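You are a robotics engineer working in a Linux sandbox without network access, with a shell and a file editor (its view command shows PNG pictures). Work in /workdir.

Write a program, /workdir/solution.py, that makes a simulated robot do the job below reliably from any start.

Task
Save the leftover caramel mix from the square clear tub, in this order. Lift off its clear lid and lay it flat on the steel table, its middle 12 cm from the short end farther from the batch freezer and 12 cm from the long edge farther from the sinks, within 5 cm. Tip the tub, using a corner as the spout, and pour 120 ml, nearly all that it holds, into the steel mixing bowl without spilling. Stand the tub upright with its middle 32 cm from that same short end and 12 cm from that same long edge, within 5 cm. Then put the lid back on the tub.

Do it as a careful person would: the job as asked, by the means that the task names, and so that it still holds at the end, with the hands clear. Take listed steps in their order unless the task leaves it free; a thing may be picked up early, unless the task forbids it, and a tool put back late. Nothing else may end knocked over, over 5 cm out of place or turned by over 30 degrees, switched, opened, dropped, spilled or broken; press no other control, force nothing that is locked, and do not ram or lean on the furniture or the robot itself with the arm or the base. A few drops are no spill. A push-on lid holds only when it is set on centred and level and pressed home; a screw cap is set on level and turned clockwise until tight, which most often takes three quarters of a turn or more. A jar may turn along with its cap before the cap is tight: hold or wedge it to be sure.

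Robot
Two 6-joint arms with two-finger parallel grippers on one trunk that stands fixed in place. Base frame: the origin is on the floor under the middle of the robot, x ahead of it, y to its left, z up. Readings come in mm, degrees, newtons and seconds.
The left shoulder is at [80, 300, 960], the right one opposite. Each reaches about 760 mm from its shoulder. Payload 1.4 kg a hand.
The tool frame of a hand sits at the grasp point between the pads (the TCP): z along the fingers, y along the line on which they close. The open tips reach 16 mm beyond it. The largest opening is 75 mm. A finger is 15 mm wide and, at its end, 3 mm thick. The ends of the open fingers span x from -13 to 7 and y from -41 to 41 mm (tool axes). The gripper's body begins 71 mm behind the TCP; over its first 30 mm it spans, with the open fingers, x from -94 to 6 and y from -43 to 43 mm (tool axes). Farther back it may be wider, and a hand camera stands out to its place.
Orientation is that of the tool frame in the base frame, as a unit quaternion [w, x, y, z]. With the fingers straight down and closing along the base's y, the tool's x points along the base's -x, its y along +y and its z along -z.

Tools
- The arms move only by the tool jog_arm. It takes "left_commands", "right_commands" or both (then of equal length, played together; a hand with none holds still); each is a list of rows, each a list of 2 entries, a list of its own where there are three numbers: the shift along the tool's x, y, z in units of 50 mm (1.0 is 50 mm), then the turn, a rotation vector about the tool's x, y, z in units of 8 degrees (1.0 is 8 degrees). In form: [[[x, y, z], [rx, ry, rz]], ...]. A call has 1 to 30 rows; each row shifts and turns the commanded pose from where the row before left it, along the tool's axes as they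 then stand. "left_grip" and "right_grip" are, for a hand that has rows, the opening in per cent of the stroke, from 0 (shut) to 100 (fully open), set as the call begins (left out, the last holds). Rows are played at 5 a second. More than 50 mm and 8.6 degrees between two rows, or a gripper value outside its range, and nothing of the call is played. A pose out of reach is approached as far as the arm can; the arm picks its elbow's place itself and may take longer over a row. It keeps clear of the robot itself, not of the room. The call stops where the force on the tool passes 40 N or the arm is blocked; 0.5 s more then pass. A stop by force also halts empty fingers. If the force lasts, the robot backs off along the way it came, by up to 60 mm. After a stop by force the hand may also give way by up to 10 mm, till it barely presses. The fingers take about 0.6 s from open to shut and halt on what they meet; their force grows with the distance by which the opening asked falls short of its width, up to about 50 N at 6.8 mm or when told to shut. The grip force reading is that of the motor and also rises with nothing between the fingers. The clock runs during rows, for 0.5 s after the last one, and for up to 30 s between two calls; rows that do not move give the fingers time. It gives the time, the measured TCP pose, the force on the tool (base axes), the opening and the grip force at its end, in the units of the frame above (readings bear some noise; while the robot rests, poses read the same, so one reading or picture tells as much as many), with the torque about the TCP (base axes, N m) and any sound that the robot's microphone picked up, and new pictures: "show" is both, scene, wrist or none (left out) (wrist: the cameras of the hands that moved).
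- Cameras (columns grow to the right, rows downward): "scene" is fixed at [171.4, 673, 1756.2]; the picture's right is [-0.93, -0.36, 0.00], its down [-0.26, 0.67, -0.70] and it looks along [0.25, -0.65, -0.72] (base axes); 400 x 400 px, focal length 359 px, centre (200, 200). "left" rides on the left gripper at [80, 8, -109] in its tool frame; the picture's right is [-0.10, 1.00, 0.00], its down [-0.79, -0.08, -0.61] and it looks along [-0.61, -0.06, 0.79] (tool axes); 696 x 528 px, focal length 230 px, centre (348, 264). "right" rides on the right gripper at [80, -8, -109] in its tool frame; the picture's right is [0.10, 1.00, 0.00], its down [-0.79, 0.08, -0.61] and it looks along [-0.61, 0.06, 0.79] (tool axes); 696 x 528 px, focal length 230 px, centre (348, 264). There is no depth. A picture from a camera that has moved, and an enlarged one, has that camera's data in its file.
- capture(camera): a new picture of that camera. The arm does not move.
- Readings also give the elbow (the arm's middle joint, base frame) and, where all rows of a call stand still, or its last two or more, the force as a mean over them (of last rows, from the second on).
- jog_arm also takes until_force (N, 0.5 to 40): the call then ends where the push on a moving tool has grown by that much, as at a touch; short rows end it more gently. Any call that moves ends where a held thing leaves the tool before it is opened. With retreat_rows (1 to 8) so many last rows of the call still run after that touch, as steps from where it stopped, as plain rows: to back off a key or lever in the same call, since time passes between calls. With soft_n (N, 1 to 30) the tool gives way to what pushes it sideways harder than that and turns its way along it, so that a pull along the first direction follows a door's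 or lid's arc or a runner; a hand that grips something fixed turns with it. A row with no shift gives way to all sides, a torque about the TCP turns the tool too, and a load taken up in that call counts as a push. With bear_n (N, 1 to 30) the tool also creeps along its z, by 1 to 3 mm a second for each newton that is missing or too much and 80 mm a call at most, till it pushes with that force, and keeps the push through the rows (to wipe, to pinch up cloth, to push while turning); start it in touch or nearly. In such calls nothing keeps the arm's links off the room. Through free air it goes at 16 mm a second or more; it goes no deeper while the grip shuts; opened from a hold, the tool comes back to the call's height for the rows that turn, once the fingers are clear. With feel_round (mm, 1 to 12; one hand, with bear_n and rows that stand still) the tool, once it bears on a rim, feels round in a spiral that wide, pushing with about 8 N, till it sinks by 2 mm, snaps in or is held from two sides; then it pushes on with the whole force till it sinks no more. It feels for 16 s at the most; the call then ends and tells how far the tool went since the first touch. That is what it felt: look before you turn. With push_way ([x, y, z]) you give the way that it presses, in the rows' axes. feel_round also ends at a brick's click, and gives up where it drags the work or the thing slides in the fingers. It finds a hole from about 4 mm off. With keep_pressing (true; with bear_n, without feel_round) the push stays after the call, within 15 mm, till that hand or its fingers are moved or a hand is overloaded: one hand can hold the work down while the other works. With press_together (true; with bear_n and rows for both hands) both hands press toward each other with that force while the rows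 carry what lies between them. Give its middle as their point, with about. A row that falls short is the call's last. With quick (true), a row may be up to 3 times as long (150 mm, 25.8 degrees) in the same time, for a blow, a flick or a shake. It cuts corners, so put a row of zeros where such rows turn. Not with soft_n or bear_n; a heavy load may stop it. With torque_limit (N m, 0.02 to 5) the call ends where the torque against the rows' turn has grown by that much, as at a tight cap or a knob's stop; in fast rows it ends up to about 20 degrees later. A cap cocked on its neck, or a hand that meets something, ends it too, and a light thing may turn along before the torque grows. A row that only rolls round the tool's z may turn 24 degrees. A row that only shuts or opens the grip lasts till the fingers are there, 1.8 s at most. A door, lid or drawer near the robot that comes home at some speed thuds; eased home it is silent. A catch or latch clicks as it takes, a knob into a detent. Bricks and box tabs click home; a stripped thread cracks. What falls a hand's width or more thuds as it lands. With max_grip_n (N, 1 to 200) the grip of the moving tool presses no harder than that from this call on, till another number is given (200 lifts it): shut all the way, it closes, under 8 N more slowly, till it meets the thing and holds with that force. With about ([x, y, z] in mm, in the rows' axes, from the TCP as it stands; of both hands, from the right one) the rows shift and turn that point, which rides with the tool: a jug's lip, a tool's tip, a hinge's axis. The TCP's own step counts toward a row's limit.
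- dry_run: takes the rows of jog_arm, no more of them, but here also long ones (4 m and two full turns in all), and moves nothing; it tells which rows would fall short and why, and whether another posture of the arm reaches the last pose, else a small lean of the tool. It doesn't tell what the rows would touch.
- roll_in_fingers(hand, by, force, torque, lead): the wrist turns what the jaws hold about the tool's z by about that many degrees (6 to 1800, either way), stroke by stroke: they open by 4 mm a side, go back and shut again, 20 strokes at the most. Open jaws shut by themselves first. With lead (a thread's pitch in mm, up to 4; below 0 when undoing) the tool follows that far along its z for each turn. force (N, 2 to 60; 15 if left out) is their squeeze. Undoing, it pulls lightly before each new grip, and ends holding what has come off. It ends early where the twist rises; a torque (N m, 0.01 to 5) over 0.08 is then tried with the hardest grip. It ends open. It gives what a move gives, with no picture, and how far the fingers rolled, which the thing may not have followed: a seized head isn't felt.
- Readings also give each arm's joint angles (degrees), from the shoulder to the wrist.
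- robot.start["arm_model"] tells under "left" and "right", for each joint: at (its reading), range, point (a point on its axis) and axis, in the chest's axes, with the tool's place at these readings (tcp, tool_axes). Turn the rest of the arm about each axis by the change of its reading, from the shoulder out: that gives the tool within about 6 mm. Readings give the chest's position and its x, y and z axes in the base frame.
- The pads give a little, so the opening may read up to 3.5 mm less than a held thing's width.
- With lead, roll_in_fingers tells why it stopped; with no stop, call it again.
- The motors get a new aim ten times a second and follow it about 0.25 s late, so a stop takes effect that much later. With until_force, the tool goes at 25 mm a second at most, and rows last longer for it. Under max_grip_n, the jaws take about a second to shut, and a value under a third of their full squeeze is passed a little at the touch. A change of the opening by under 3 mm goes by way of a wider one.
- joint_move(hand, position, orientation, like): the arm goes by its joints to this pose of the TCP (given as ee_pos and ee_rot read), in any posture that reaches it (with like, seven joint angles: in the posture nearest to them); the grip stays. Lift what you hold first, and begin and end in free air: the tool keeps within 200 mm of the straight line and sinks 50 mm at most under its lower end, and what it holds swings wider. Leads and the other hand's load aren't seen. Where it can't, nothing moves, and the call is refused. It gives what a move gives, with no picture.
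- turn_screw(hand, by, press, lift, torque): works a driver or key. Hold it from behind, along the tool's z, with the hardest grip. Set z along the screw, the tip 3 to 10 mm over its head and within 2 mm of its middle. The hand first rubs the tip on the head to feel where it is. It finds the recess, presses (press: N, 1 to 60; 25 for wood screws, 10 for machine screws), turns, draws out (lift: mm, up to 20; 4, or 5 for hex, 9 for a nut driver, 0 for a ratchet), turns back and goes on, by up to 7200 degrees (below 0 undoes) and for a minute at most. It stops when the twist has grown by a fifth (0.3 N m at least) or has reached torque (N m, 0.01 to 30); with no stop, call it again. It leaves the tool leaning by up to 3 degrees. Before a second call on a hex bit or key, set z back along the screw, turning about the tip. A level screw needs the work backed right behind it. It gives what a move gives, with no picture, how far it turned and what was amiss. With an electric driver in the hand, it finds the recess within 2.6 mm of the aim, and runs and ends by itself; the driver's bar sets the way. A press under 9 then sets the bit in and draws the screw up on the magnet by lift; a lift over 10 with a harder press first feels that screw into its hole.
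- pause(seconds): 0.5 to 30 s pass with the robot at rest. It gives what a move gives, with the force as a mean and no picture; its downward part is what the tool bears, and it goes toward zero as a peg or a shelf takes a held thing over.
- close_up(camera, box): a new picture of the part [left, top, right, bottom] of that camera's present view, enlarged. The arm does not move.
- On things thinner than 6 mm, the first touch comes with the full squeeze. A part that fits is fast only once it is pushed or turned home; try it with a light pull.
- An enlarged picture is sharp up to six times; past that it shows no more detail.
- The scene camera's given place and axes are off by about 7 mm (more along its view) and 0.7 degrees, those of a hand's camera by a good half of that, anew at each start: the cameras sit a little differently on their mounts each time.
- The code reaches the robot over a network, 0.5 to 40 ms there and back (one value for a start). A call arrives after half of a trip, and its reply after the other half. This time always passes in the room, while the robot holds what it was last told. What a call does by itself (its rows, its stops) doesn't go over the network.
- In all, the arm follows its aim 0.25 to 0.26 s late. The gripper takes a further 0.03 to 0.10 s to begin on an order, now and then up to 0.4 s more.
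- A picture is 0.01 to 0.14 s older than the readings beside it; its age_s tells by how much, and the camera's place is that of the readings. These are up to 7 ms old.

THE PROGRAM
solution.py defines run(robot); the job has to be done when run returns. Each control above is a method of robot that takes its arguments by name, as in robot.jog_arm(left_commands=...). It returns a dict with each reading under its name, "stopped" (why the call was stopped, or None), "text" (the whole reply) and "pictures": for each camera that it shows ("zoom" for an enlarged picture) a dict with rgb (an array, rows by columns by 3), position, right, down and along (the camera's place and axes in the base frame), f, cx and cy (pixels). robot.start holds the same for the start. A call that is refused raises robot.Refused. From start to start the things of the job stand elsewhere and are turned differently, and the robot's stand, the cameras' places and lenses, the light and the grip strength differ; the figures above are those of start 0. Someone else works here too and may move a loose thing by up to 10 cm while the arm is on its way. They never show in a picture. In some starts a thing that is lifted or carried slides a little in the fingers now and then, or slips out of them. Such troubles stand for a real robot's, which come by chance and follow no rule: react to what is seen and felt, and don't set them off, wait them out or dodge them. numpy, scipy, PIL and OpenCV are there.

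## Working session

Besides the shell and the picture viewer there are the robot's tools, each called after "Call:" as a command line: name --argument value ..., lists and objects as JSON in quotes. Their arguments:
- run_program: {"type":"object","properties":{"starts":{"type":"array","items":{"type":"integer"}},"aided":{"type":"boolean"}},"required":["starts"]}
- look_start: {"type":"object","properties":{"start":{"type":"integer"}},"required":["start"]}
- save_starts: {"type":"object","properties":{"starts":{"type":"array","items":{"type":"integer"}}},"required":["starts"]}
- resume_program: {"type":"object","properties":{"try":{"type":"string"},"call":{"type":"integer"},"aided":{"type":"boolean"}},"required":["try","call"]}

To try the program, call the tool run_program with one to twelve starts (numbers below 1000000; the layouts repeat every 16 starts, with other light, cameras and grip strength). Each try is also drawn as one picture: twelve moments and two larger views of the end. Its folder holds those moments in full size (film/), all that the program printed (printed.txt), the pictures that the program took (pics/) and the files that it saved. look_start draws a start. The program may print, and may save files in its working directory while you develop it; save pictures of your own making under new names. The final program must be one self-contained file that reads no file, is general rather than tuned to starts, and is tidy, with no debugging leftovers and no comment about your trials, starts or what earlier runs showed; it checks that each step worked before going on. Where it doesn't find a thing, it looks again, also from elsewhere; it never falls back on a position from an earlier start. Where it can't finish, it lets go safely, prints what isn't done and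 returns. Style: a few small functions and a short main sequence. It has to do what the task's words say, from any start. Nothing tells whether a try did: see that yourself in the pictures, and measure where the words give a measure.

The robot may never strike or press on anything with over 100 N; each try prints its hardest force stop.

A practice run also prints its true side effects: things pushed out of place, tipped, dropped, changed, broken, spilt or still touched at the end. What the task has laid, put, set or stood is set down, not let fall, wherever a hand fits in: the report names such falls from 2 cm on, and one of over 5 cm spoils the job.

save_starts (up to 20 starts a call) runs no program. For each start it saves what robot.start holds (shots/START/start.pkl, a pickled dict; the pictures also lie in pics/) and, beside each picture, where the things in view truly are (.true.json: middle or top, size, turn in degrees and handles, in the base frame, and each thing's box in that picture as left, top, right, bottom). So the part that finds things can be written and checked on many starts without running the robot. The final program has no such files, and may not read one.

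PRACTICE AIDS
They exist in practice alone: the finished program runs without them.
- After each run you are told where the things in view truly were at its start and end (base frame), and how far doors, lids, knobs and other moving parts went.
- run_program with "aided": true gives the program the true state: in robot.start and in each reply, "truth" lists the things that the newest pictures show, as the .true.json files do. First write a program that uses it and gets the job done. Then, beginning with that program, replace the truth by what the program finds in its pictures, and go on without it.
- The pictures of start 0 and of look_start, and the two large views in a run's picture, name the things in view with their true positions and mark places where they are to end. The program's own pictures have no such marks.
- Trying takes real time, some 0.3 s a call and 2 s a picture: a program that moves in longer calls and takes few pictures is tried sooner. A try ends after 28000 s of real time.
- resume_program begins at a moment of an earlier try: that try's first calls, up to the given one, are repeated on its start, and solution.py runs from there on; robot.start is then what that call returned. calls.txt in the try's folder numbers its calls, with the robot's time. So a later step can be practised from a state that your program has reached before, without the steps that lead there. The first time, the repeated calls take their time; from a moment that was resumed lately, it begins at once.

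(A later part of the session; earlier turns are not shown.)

View /workdir/pics/a.png

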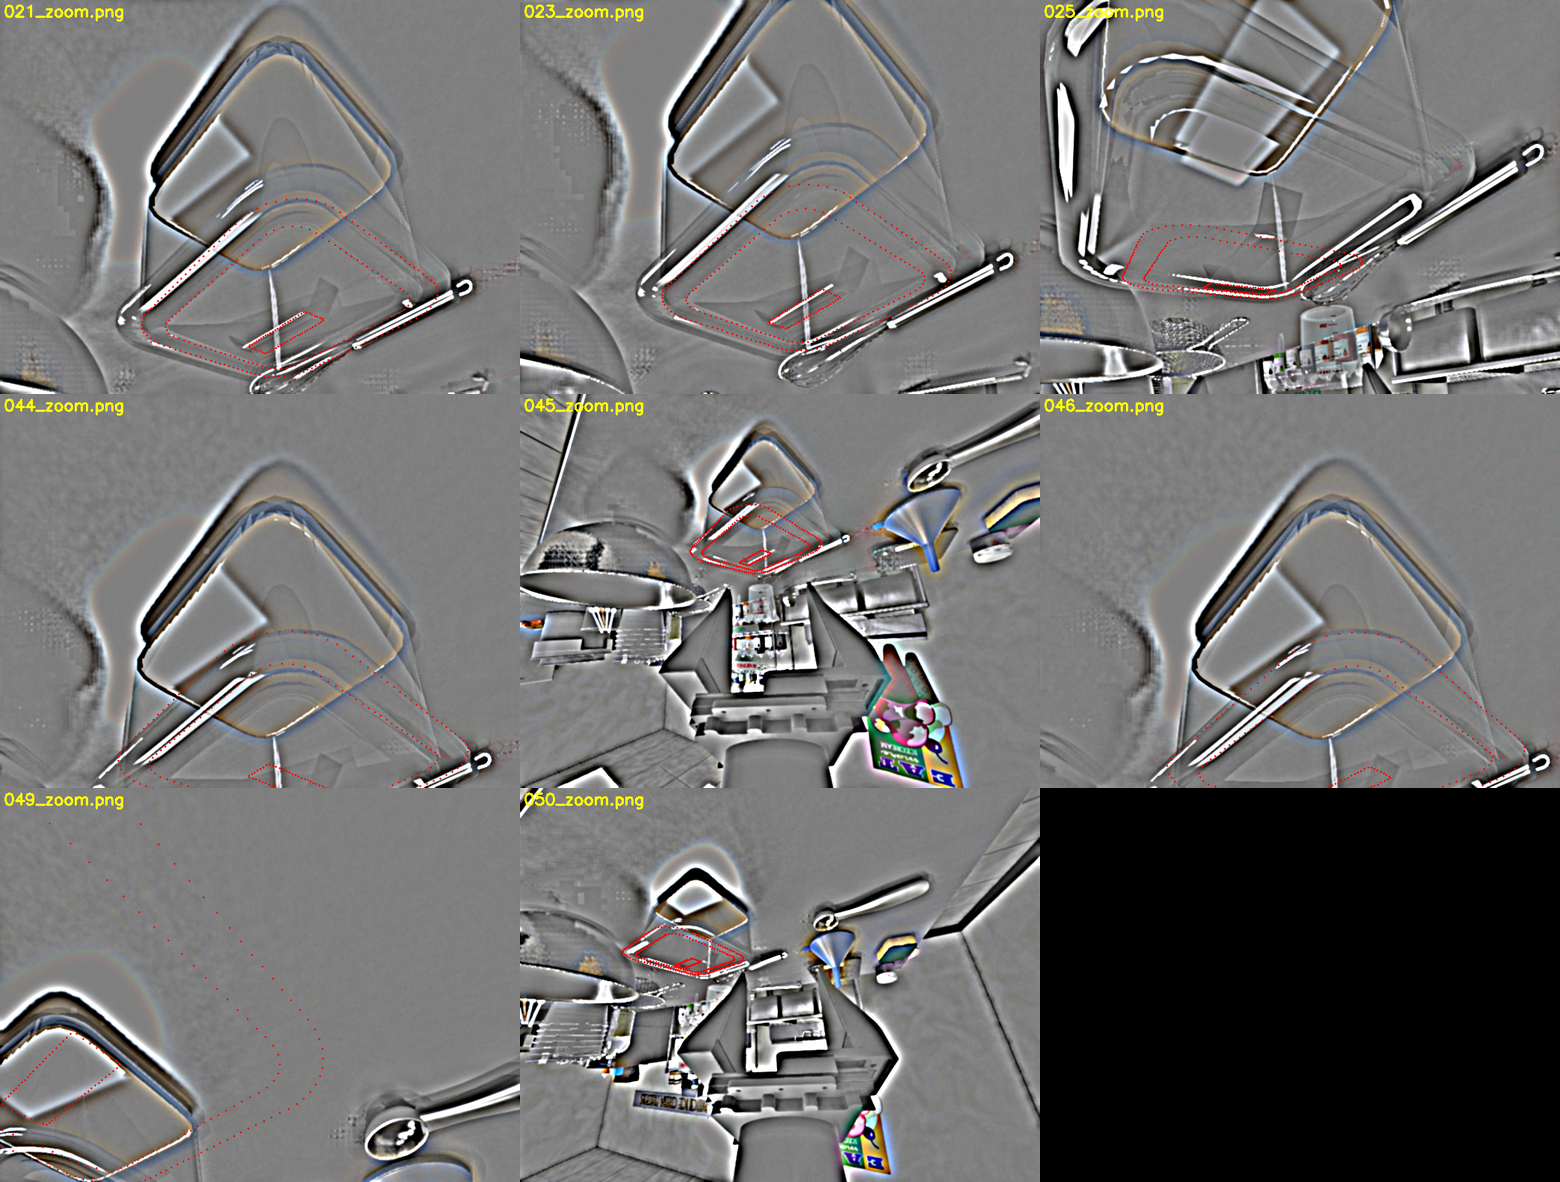

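View /workdir/runs/092_start1052/film.png

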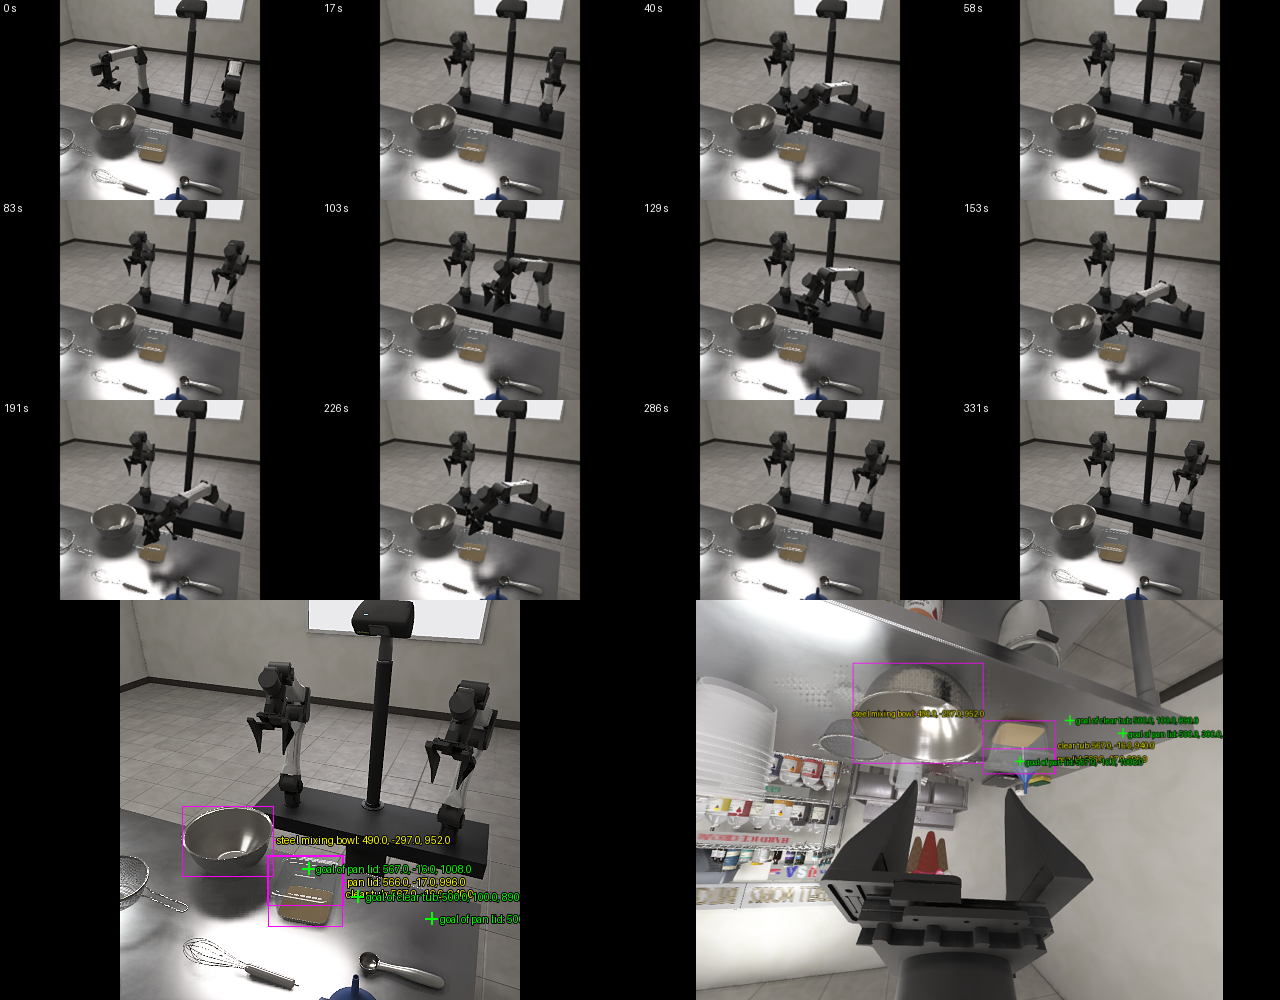

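```bash
cd /workdir; cmp solution.py dev/final_h.py && echo same; wc -l solution.py; ls src dev | head -80; cat src/build.sh; ls tries | tail -20
```

```text
same
955 solution.py
dev:
arm.py
b920.py
cases208.pkl
chk.py
chk2.py
collect.py
data.py
dev_f.py
dump.py
dv.py
final_a.py
final_b.py
final_c.py
final_d.py
final_e.py
final_g.py
final_h.py
geo.py
kin.py
kin_old.py
lay.py
lib0.py
lib1.py
lib2.py
man.py
off.py
probe_bowl.py
r2.py
rect.py
rest.py
seatdata.py
see.py
sheet.py
show.sh
src_v1
src_v2
src_v3
src_v4
src_v5
src_v6
sv.py
t1.py
t10.py
t11.py
t12.py
t13.py
t14.py
t15.py
t16.py
t17.py
t18.py
t19.py
t2.py
t20.py
t21.py
t22.py
t23.py
t24.py
t25.py
t26.py
t27.py
t28.py
t29.py
t3.py
t30.py
t31.py
t32.py
t33.py
t34.py
t35.py
t36.py
t37.py
t38.py
t39.py
t4.py
t40.py
t41.py
t42.py
t43.py
#!/bin/bash
cd /workdir/src
cat a_head.py b_see.py c_arm.py d_steps.py > ../solution.py
if [ "$1" != final ]; then cat z_dev.py >> ../solution.py; for x in "$@"; do echo "$x" >> ../solution.py; done; fi
python -m py_compile ../solution.py && wc -l ../solution.py; rm -rf ../__pycache__ls: cannot access 'tries': No such file or directory
```

```bash
cd /workdir; sed -n 1,480p solution.py
```

```text
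"""Takes the lid off the clear tub, pours the caramel into the bowl, stands the tub at its place and closes it.

Lengths are in mm and angles in degrees, in the base frame. A pose is a pair (position, rotation matrix);
a thing's position is the middle of its underside, and its x axis runs along its longer side.
"""
import itertools

import cv2
import numpy as np
from scipy.ndimage import map_coordinates, maximum_filter, median_filter
from scipy.optimize import minimize
from scipy.spatial.transform import Rotation

TABLE = 890.0                               # height of the table top
LID_PLACE = np.array([118, -120, 0])        # from the table's near left corner
TUB_PLACE = np.array([120, -320, 0])
SEAT = np.array([0, 0, 97])                 # the seated lid, from the tub
CARRY = TABLE + 163                         # height of the hand that carries the lid
TABLE_LEAN = 55                             # a hand that leans more has its camera on the table
FULL, REST, MOST_REST = 135, 12, 15         # ml in the tub: at first, after pouring, and at most after pouring
MOST_MISSING = 25                           # ml that a tub may seem to lack after a slip; more is a spill
LEFT_AREA, RIGHT_AREA = (520, 20), (520, -280)      # middles of the areas that the hands' cameras search first
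UP = np.array([0, 0, 1.0])


class Trouble(Exception):
    """A step did not go as it should."""


# ---------------------------------------------------------------- geometry

def spin(vector):
    return cv2.Rodrigues(np.radians(np.array(vector, float)))[0]


def turn(axis, angle):
    return spin(np.eye(3)['xyz'.index(axis)] * angle)


def rotvec(R):
    return Rotation.from_matrix(R).as_rotvec(degrees=True)


def heading(R, near=0):
    """The direction of a thing's long side, the way round that lies nearest to the given one."""
    return (np.degrees(np.arctan2(R[1, 0], R[0, 0])) - near + 90) % 180 - 90 + near


def apart(a, b):
    return np.hypot(*(a - b)[:2])


def away(p, other, distance, most=np.inf):
    """The level shift that takes a point at least that far from another."""
    return (p - other) * [1, 1, 0] / apart(p, other) * np.clip(distance - apart(p, other), 0, most)


def between(a, b, step, turn_step):
    """Evenly spaced poses from a to b, without a."""
    w = rotvec(a[1].T @ b[1])
    n = int(np.ceil(max(np.linalg.norm(b[0] - a[0]) / step, np.linalg.norm(w) / turn_step, 1e-6)))
    return [(a[0] + (b[0] - a[0]) * k / n, a[1] @ spin(w * k / n)) for k in range(1, n + 1)]


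def hand(azimuth, lean):
    """Fingers leaning forward from straight down, closing across the azimuth."""
    return turn('z', azimuth) @ turn('y', 180 - lean)


# ---------------------------------------------------------------- seeing

def polyline(points, step=5.0):
    """A line cut into equal pieces, as an array of [start, end] pairs."""
    points = np.array(points, float)
    run = np.r_[0, np.cumsum(np.linalg.norm(np.diff(points, axis=0), axis=1))]
    at = np.linspace(0, run[-1], int(run[-1] / step) + 1)
    cut = np.stack([np.interp(at, run, c) for c in points.T], 1)
    return np.stack([cut[:-1], cut[1:]], 1)


def outline(a, b, r, z):
    """A level rectangle with half sides a and b and corner radius r."""
    t = np.radians(np.arange(1, 362, 2))
    return polyline(np.c_[np.sign(np.cos(t)) * (a - r) + r * np.cos(t),
                          np.sign(np.sin(t)) * (b - r) + r * np.sin(t), z + 0 * t])


HANDLE = polyline([[-30, -9.3, 17], [30, -9.3, 17], [30, 9.3, 17], [-30, 9.3, 17], [-30, -9.3, 17]], 2.5)
HANDLE_FROM_BEHIND = np.concatenate([polyline([[-41, y, 5], [-30, y, 17], [30, y, 17]], 3) for y in (-9.2, 9.2)] +
                                    [polyline([[x, -9.2, z], [x, 9.2, z]], 1) for x, z in ((-41, 5), (31, 17))])
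LID = np.concatenate([outline(88, 81, 35, 4), outline(71, 64, 19, 4), HANDLE])
RIM = np.concatenate([outline(88, 81, 35, 99), outline(73.5, 66.5, 20, 99)])
CARAMEL = outline(66, 59, 21, 14)
FULL_TUB = np.concatenate([RIM, CARAMEL])
CLOSED_TUB = np.concatenate([LID + SEAT, CARAMEL])
BODY = np.concatenate([outline(62, 55, 18, 2), outline(67, 60, 20, 10), outline(72.5, 65.5, 20, 80)])[:, 0]
BOWL = outline(129, 129, 129, 123)


def edge_field(layers, sigma):
    """Each pixel's edge direction as a doubled angle; faint edges count nearly as much as strong ones."""
    smooth = cv2.GaussianBlur(layers, (0, 0), sigma)
    along = cv2.Sobel(smooth, -1, 0, 1) - 1j * cv2.Sobel(smooth, -1, 1, 0)
    power = (np.abs(along) ** 2).sum(2)
    if np.isnan(power).all():
        return np.zeros(power.shape, np.complex64)
    noise = np.nanpercentile(power, 30) + 0.01
    return (np.nan_to_num((along ** 2).sum(2)) / (np.nan_to_num(power) + 12 * noise)).astype(np.complex64)


def blur(field, sigma):
    return cv2.GaussianBlur(field.real, (0, 0), sigma) + 1j * cv2.GaussianBlur(field.imag, (0, 0), sigma)


class View:
    """A picture and its camera. Pixels are complex numbers: column + row * 1j."""

    def __init__(self, picture):
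        self.rgb = picture['rgb']
        self.position = np.array(picture['position'], float)
        self.axes = np.array([picture[k] for k in ('right', 'down', 'along')], float).T
        self.f, self.centre = picture['f'], complex(picture['cx'] - 0.5, picture['cy'] - 0.5)
        self.fields = None
        self.layers = self.rgb.astype(np.float32) @ np.float32([[0.33, 0.15], [0.34, 0], [0.33, -0.15]])

    def carry(self, old, new):
        """Moves the camera as it would ride from the old pose to the new."""
        R = new[1] @ old[1].T
        self.position, self.axes = new[0] + R @ (self.position - old[0]), R @ self.axes
        return self

    def project(self, points):
        d = (points - self.position) @ self.axes
        return self.centre + self.f * (d[..., 0] + 1j * d[..., 1]) / np.maximum(d[..., 2], 1)

    def lines(self):
        """The straight lines in the picture: the normals of their planes of sight, and their lengths."""
        grey = cv2.cvtColor(self.rgb, cv2.COLOR_RGB2GRAY)
        ends = cv2.createLineSegmentDetector(cv2.LSD_REFINE_STD, 0.8, 0.6, 1.0).detect(grey)[0].reshape(-1, 2, 2)
        column, row = ends.mean(1).T
        gripper = (row > 225) & (abs(column - 348) < 215) & (map_coordinates(grey, [row, column], order=0) < 70)
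        length = np.linalg.norm(ends[:, 0] - ends[:, 1], axis=1)
        u = (ends @ [1, 1j] - self.centre) / self.f
        rays = np.stack([u.real, u.imag, np.ones(u.shape)], -1) @ self.axes.T
        normals = np.cross(rays[:, 0], rays[:, 1])
        keep = (length > 18) & ~gripper
        return (normals / np.linalg.norm(normals, axis=1, keepdims=True))[keep], length[keep]

    def edges_on_plane(self, xs, ys, z):
        """The edge field of the picture laid onto a level plane; rows run along y."""
        u = self.project(np.stack([*np.meshgrid(xs, ys), np.full((len(ys), len(xs)), z)], -1))
        pixels = self.f * (xs[1] - xs[0]) / np.linalg.norm([xs.mean(), ys.mean(), z] - self.position)
        smooth = cv2.GaussianBlur(self.layers, (0, 0), max(0.3, pixels / 2))
        flat = cv2.remap(smooth, np.float32(u.real), np.float32(u.imag), cv2.INTER_CUBIC, borderValue=(np.nan,) * 2)
        return edge_field(flat, 1.0)

    def search(self, model, near, reach):
        """The likeliest upright poses of a model within reach of a point."""
        n, pad, yaws = int(reach / 2), 70, np.arange(0, 180, 4)
        grid = np.arange(-2 * (n + pad), 2 * (n + pad) + 1.0)
        middles, ways = model.mean(1), (model[:, 1] - model[:, 0]) @ [1, 1j, 0]
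        fields = {z: blur(self.edges_on_plane(near[0] + grid, near[1] + grid, near[2] + z), 2.0)[::2, ::2]
                  for z in set(middles[:, 2])}
        votes = np.zeros((len(yaws), 2 * n + 1, 2 * n + 1), np.float32)
        for vote, twist in zip(votes, np.exp(1j * np.radians(yaws))):
            for at, way, z in zip(middles @ [1, 1j, 0] * twist / 2, ways * twist, middles[:, 2]):
                i, j = pad + round(at.imag), pad + round(at.real)
                vote += (fields[z][i:i + 2 * n + 1, j:j + 2 * n + 1] * np.complex64(way.conjugate() / way)).real
        peaks = np.argwhere(votes == maximum_filter(votes, (5, 5, 5), mode='wrap'))
        best = peaks[np.argsort(-votes[tuple(peaks.T)])[:6]]
        return [(near + [2 * (j - n), 2 * (i - n), 0], turn('z', yaws[k])) for k, i, j in best]

    def focus(self, p):
        """Prepares a coarse and a fine edge field for things at a point's distance."""
        sharp = edge_field(self.layers, 1.2)
        self.fields = [blur(sharp, mm * self.f / np.linalg.norm(p - self.position)) for mm in (2.0, 0.7)]

    def match(self, model, p, R, fine=True):
        """How well the picture's edges run along the model's, up to 1."""
        u = self.project(p + model @ R.T)
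        at, way = u.mean(-1), u[..., 1] - u[..., 0]
        return (map_coordinates(self.fields[fine], [at.imag, at.real], order=1) * way.conj() / way).real.mean(-1)

    def fit(self, model, guesses):
        """Refines the guessed poses in all six freedoms; gives the best as (match, position, rotation)."""
        self.focus(guesses[0][0])
        pivot, found = model.mean((0, 1)), []
        for p, R in guesses:
            def shifted(x):
                turned = spin(x[3:] / 2) @ R
                return p + x[:3] + (R - turned) @ pivot, turned

            def cost(x, fine):
                return np.sum((x[2:5] / [12, 5, 5]) ** 2) - 100 * self.match(model, *shifted(x), fine)

            x = np.zeros(6)
            for fine in (False, True):
                x = minimize(cost, x, (fine,), 'L-BFGS-B', options=dict(eps=0.05, maxiter=30, ftol=1e-4)).x
            found.append((self.match(model, *shifted(x)), *shifted(x)))
        return max(found, key=lambda f: f[0])

    def shift_of(self, model, p, R, reach):
        """The level shift of a pose at which a model matches best; a near match is favoured."""
        shifts = np.mgrid[-reach:reach:141j, -reach:reach:141j, 0:1].reshape(3, -1).T
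        self.focus(p)
        matches = self.match(model, (p + shifts)[:, None, None], R)
        return shifts[np.argmax(matches * (100 - np.linalg.norm(shifts, axis=1).clip(0, 15)))]

    def tub_shift(self, p, R, reach):
        """Where the tub stands, from a pose; judged by its outline below the rim, which no lid hides."""
        u = self.project(p + BODY @ R.T)
        hull = BODY[cv2.convexHull(np.float32(np.c_[u.real, u.imag]), returnPoints=False).ravel()]
        line = polyline(np.r_[hull, hull[:1]])
        return self.shift_of(line[line[..., 2].max(1) < 75], p, R, reach)

    def caramel_area(self, point):
        """The area in square mm of the caramel-coloured patch at a point."""
        rgb = cv2.GaussianBlur(self.rgb, (0, 0), 1).astype(float)
        warmth = (rgb[..., 0] - rgb[..., 2]) / (rgb.sum(2) + 30)
        patches = cv2.connectedComponents(np.uint8(warmth > np.median(warmth) + 0.055), connectivity=4)[1]
        mm = np.linalg.norm(point - self.position) / self.f
        rows, columns = np.indices(patches.shape)
        near = patches[(np.abs(columns + 1j * rows - self.project(point)) * mm < 35) & (patches > 0)]
        return (patches == np.bincount(near).argmax()).sum() * mm ** 2 if len(near) else 0


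def upright(model, p, R):
    """A fitted pose with its slight tilt taken out, about the model's top."""
    top = UP * model[..., 2].max()
    return p + R @ top - top, turn('z', heading(R))


def table_corner(views, tub):
    """The table's near left corner: going outward from the tub, the first long lines that two views share."""
    def first_line(at, supports):
        sharp = [maximum_filter(s - np.maximum(median_filter(s, 41), 0), 9) for s in supports]
        shared = np.flatnonzero(np.sort(sharp, 0)[-2] > 0.35)
        if not len(shared):
            raise Trouble("the table's edges were not found")
        around = slice(shared[0], shared[0] + 12)
        return at[around][np.sum(supports, 0)[around].argmax()]

    xs, ys = tub[0] - np.arange(30, 450, 2.0), tub[1] + np.arange(-100, 330, 2.0)
    x = first_line(xs, [-v.edges_on_plane(xs[::-1], ys, tub[2]).real.mean(0)[::-1] for v in views])
    xs, ys = x + np.arange(20, 400, 2.0), tub[1] + np.arange(150, 750, 2.0)
    y = first_line(ys, [v.edges_on_plane(xs, ys, tub[2]).real.mean(1) for v in views])
    return np.array([x, y, tub[2]])


# ---------------------------------------------------------------- arms

LOW = np.array([-140, -88, 30, -88, -88, -118.0])       # base, shoulder, elbow, wrist pitch, yaw, roll
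HIGH = np.array([140, 118, 175, 88, 88, 118.0])
LINKS = np.array([264, 252.3, 74])
ELBOW_ZERO = 13.75
WRIST = np.array([-43.7, 0, -166.3])                    # from the TCP, in tool axes
GRIPPER = np.array([*itertools.product((-13,), (-30, 30), (16, -15, -45)),                  # fingers, body, camera
                    *itertools.product((6, -20, -45, -70), (-43, 43), (-71, -101)), (90, -20, -109), (90, 20, -109)])
PARK = [-10, -26, 80, 82, 0, 0]                         # of the left arm; the right one mirrors it
LOOKOUTS = [[-15, -40, 115, 65, 0, 0], [5, -30, 90, 80, 0, 0], [-35, -15, 75, 78, 0, 0]]


class Arm:
    """One arm with its camera. It learns how far its wrist is from the readings and its joints from their aims."""

    def __init__(self, robot, side):
        self.robot, self.side, self.sign = robot, side, 1 if side == 'left' else -1
        self.shoulder = np.array([60, 300 * self.sign, 960.0])
        self.offset = np.zeros(6)
        self.picked, self.width, self.doubted = None, 0, np.zeros(3)
        self.read(robot.start)
        self.command = self.reading
        self.settle()
        self.eye = View(robot.start['pictures'][side]).carry(self.reading, (np.zeros(3), np.eye(3)))

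    def pose(self, q):
        slopes = np.radians(np.cumsum(q[1:4]) - [0, ELBOW_ZERO, 0])
        R = turn('z', q[0]) @ turn('y', sum(q[1:4])) @ turn('x', q[4]) @ turn('z', q[5])
        wrist = turn('z', q[0]) @ [20 + LINKS @ np.sin(slopes), 0, LINKS @ np.cos(slopes)]
        return self.shoulder + wrist - R @ WRIST, R

    def joints(self, p, R):
        """The joint angles for a pose; beyond the arm's length the elbow reads straight."""
        w = p + R @ WRIST - self.shoulder
        base = np.degrees(np.arctan2(w[1], w[0]))
        M = turn('z', -base) @ R
        slope = np.arctan2(M[0, 2], M[2, 2]) % (2 * np.pi)
        (a, b, c), r, h = LINKS, np.hypot(w[0], w[1]) - 20, w[2]
        r, h = r - c * np.sin(slope), h - c * np.cos(slope)
        bend = np.arccos(np.clip((r * r + h * h - a * a - b * b) / (2 * a * b), -1, 1))
        shoulder = np.degrees(np.arctan2(r, h) - np.arctan2(b * np.sin(bend), a + b * np.cos(bend)))
        elbow = np.degrees(bend) + ELBOW_ZERO
        yaw, roll = np.degrees([-np.arcsin(np.clip(M[1, 2], -1, 1)), np.arctan2(M[1, 0], M[1, 1])])
        return np.array([base, shoulder, elbow, np.degrees(slope) - shoulder - elbow, yaw, roll])

    def room(self, *poses):
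        """How far the joints stay from their limits at these poses."""
        q = np.array([self.joints(*pose) for pose in poses]) - self.offset
        return min((q - LOW).min(), (HIGH - q).min())

    def read(self, reply):
        w, x, y, z = reply[self.side + '_ee_rot']
        self.reading = np.array(reply[self.side + '_ee_pos'], float), Rotation.from_quat([x, y, z, w]).as_matrix()
        self.p, self.R = self.pose(self.joints(*self.reading) + self.offset)
        self.gap = reply[self.side + '_finger_gap']

    def settle(self):
        """Takes where the hand has come to rest as its aim."""
        self.aim = self.p, self.R
        self.lag = self.joints(*self.command) - self.joints(*self.aim)

    def follow(self, poses, step=30, turn_step=6, learn=1.0, slack=np.inf, opening=None, rest=0):
        """Moves in straight lines through the poses; gives False if the hand is held up by more than the slack.

        Pass learn=0 where the hand touches something.
        """
        way = [self.aim]
        for goal in poses:
            way += between(way[-1], goal, step, turn_step)
        if poses and self.room(*way[1:]) < min(-2, self.room(way[0]) - 0.5):
            raise Trouble(f'the {self.side} hand cannot reach {way[-1][0].round()}')
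        rows, command = [], self.command
        for aim in way[1:]:
            q = np.clip(self.joints(*aim) + self.lag, LOW + [0, 1, -8, 1, 1, 1], HIGH - 1)
            for p, R in between(command, self.pose(q), 48, 8):
                rows.append([(command[1].T @ (p - command[0]) / 50).tolist(), (rotvec(command[1].T @ R) / 8).tolist()])
                command = p, R
        rows += [[[0, 0, 0], [0, 0, 0]]] * rest
        grip = {} if opening is None else {self.side + '_grip': opening / 0.75}
        for i in range(0, len(rows), 30):
            reply = self.robot.jog_arm(**{self.side + '_commands': rows[i:i + 30]}, **grip)
            self.read(reply)
            if reply['stopped'] or poses and 'out of reach' in reply['text']:
                self.command = self.reading
                self.settle()
                raise Trouble(f"the {self.side} arm stopped: {reply['stopped'] or 'out of reach'}")
        self.aim, self.command = way[-1], command
        if self.picked and not self.holds():
            self.settle()
            raise Trouble(f'the {self.side} hand lost what it held')
        if self.p[2] - self.aim[0][2] > slack:
            return False
        self.lag += learn * (self.joints(*command) - self.joints(self.p, self.R) - self.lag)
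        return True

    def move(self, p, R=None, **how):
        return self.follow([(p, self.aim[1] if R is None else R)], **how)

    def shift(self, by, **how):
        self.move(self.aim[0] + by, **how)

    def swing(self, p, R, **how):
        """Goes to a pose by turning the joints evenly."""
        a, b = self.joints(*self.aim), self.joints(p, R)
        self.follow([self.pose(a + (b - a) * k / 4) for k in range(1, 5)], **how)

    def posture(self, q):
        self.swing(*self.pose(np.multiply(q, [self.sign, 1, 1, 1, 1, 1]) + self.offset))

    def raised(self, pose, by, room=3):
        """The pose lifted, and drawn in as far as the arm's reach asks; never to the right, where the bowl is."""
        inward = np.maximum(self.shoulder - pose[0], [-np.inf, 0, 0]) * [1, 1, 0]
        options = [(pose[0] + UP * by + inward / np.linalg.norm(inward) * back, pose[1]) for back in range(0, 200, 10)]
        return next((high for high in options if self.room(high) > room), None) or max(options, key=self.room)

    def lower(self, p, R):
        """Comes down on a pose, and a little beyond if need be; tells whether the hand came to rest on something."""
        self.move(*self.raised((p, R), 64), step=20, learn=0.8)
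        height, free = 48, self.move(*self.raised((p, R), 48), step=8, learn=0.7, slack=16)
        while height > -20:
            step, before = 12 if free and height > 12 else 4, self.p[2]
            height -= step
            goal = self.raised((p, R), height, 3 if height > 12 else -1)
            free = self.move(*goal, step=6, learn=0.7 * (free and height >= 12), slack=5 + max(height, 0) / 5)
            if not free and step == 4 and before - self.p[2] < 1:
                return True
        return self.p[2] - self.aim[0][2] > 12

    def grip(self, opening):
        self.follow([], opening=opening, rest=4, learn=0)

    def grasp(self, least, most):
        """Squeezes fully, but does not shut: fingers that caught a slipping tub by its thin rim would tip it over."""
        self.grip(8)
        if not least < self.gap < most:
            raise Trouble(f'the {self.side} hand missed its hold')
        self.picked, self.width = (self.p, self.aim[1]), self.gap

    def holds(self):
        return self.picked and abs(self.gap - self.width) < 4

    def let_go(self):
        """Opens the fingers and draws the hand out along them, then up clear of the things."""
        self.picked = None
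        self.grip(66)
        self.settle()
        across = self.R[:, 1]
        out = self.p + 65 * (UP - across * across[2]), self.R
        self.move(*self.raised(out, 0), step=9, learn=0.5)
        self.move(*self.raised(out, max(TABLE + 180 - out[0][2], 0)))

    def withdraw(self):
        """Puts back what the hand still holds, lets go and parks."""
        if self.holds() and np.linalg.norm(self.p - self.picked[0]) > 12:
            self.move(*self.raised(self.picked, 155))
            self.lower(*self.picked)
        if self.picked or self.p[2] < TABLE + 170:
            self.let_go()
        self.posture(PARK)

    def view(self, points=None):
        """A picture from the hand's camera, enlarged around the points if there are any."""
        if points is None:
            picture = self.robot.capture(camera=self.side)['pictures'][self.side]
        else:
            u = self.eye.project((points - self.p) @ self.R).ravel()
            size = np.array(self.eye.rgb.shape[1::-1])
            low, high = np.clip([[u.real.min(), u.imag.min()], [u.real.max(), u.imag.max()]], 0, size)
            half = size / 2 * np.clip(((high - low) / size).max(), 0.2, 1)
            middle = np.clip((low + high) / 2, half, size - half)
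            box = np.r_[middle - half, middle + half].round().astype(int).tolist()
            picture = self.robot.close_up(camera=self.side, box=box)['pictures']['zoom']
        return View(picture).carry(self.reading, (self.p, self.R))

    def look_around(self, aside):
        """Takes wide pictures, and finds the wrist's offsets at which the room's lines in them come out square."""
        shots = []
        for q in LOOKOUTS:
            self.posture(np.add(q, [aside, 0, 0, -aside / 2, 0, 0]))
            view = self.view()
            shots.append((view, self.p, self.R, self.joints(self.p, self.R), *view.lines()))

        def squareness(changes, tolerance):
            total = 0
            for _, _, R, q, normals, length in shots:
                wrists = Rotation.from_euler('YXZ', np.atleast_2d(changes) + [sum(q[1:4]), *q[4:]], degrees=True)
                askew = np.abs(turn('z', q[0]) @ wrists.as_matrix() @ (normals @ R).T).min(1)
                total += (length.clip(0, 150) / (1 + askew ** 2 / (tolerance ** 2 + (0.35 / length) ** 2))).sum(1)
            return total

        grid = np.array(list(itertools.product(np.arange(-10.5, 11, 1.5), repeat=3)))
        change = grid[squareness(grid, 0.018).argmax()]
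        for size in (0.5, 0.15):
            change = change + (grid * size / 7)[squareness(change + grid * size / 7, 0.007).argmax()]
        change = np.r_[0, 0, 0, change]
        self.offset = self.offset + change
        self.p, self.R = self.pose(self.joints(*self.reading) + self.offset)
        self.settle()
        return [view.carry((p, R), self.pose(q + change)) for view, p, R, q, _, _ in shots]


# ---------------------------------------------------------------- finding things

def viewpoint(arm, target, distance, aside):
    """The steepest pose within reach from which the camera sees a point at that distance."""
    azimuth = np.degrees(np.arctan2(*(target - arm.shoulder)[1::-1])) + aside
    for down in range(55, 10, -5):
        R = hand(azimuth, 81 - down)
        p = target - turn('z', azimuth) @ turn('y', down) @ [distance, 0, 0] - R @ arm.eye.position
        if arm.room((p, R)) > 5:
            break
    return p, R


def spot(arm, model, near):
    """The upright pose of a thing near a point as the camera sees it from where it is, or None."""
    for scale in (1.5, 2.8, 1.5):
        view = arm.view(near + model * [scale, scale, 1])
        match, p, R = view.fit(model, view.search(model, near, 80 * scale))
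        if model is LID and view.match(HANDLE, p, R) < (0.1 if on_tub(p) else 0.3):
            match = 0
        if scale > 2:
            near = np.r_[p[:2], near[2]]
        elif match > 0.42 and apart(p, near) < 45:
            return upright(model, p, R)
    return None


def find(arm, name, model, *places, plausible=lambda p: True):
    """Looks for a thing at each of the places, and then again from other sides."""
```

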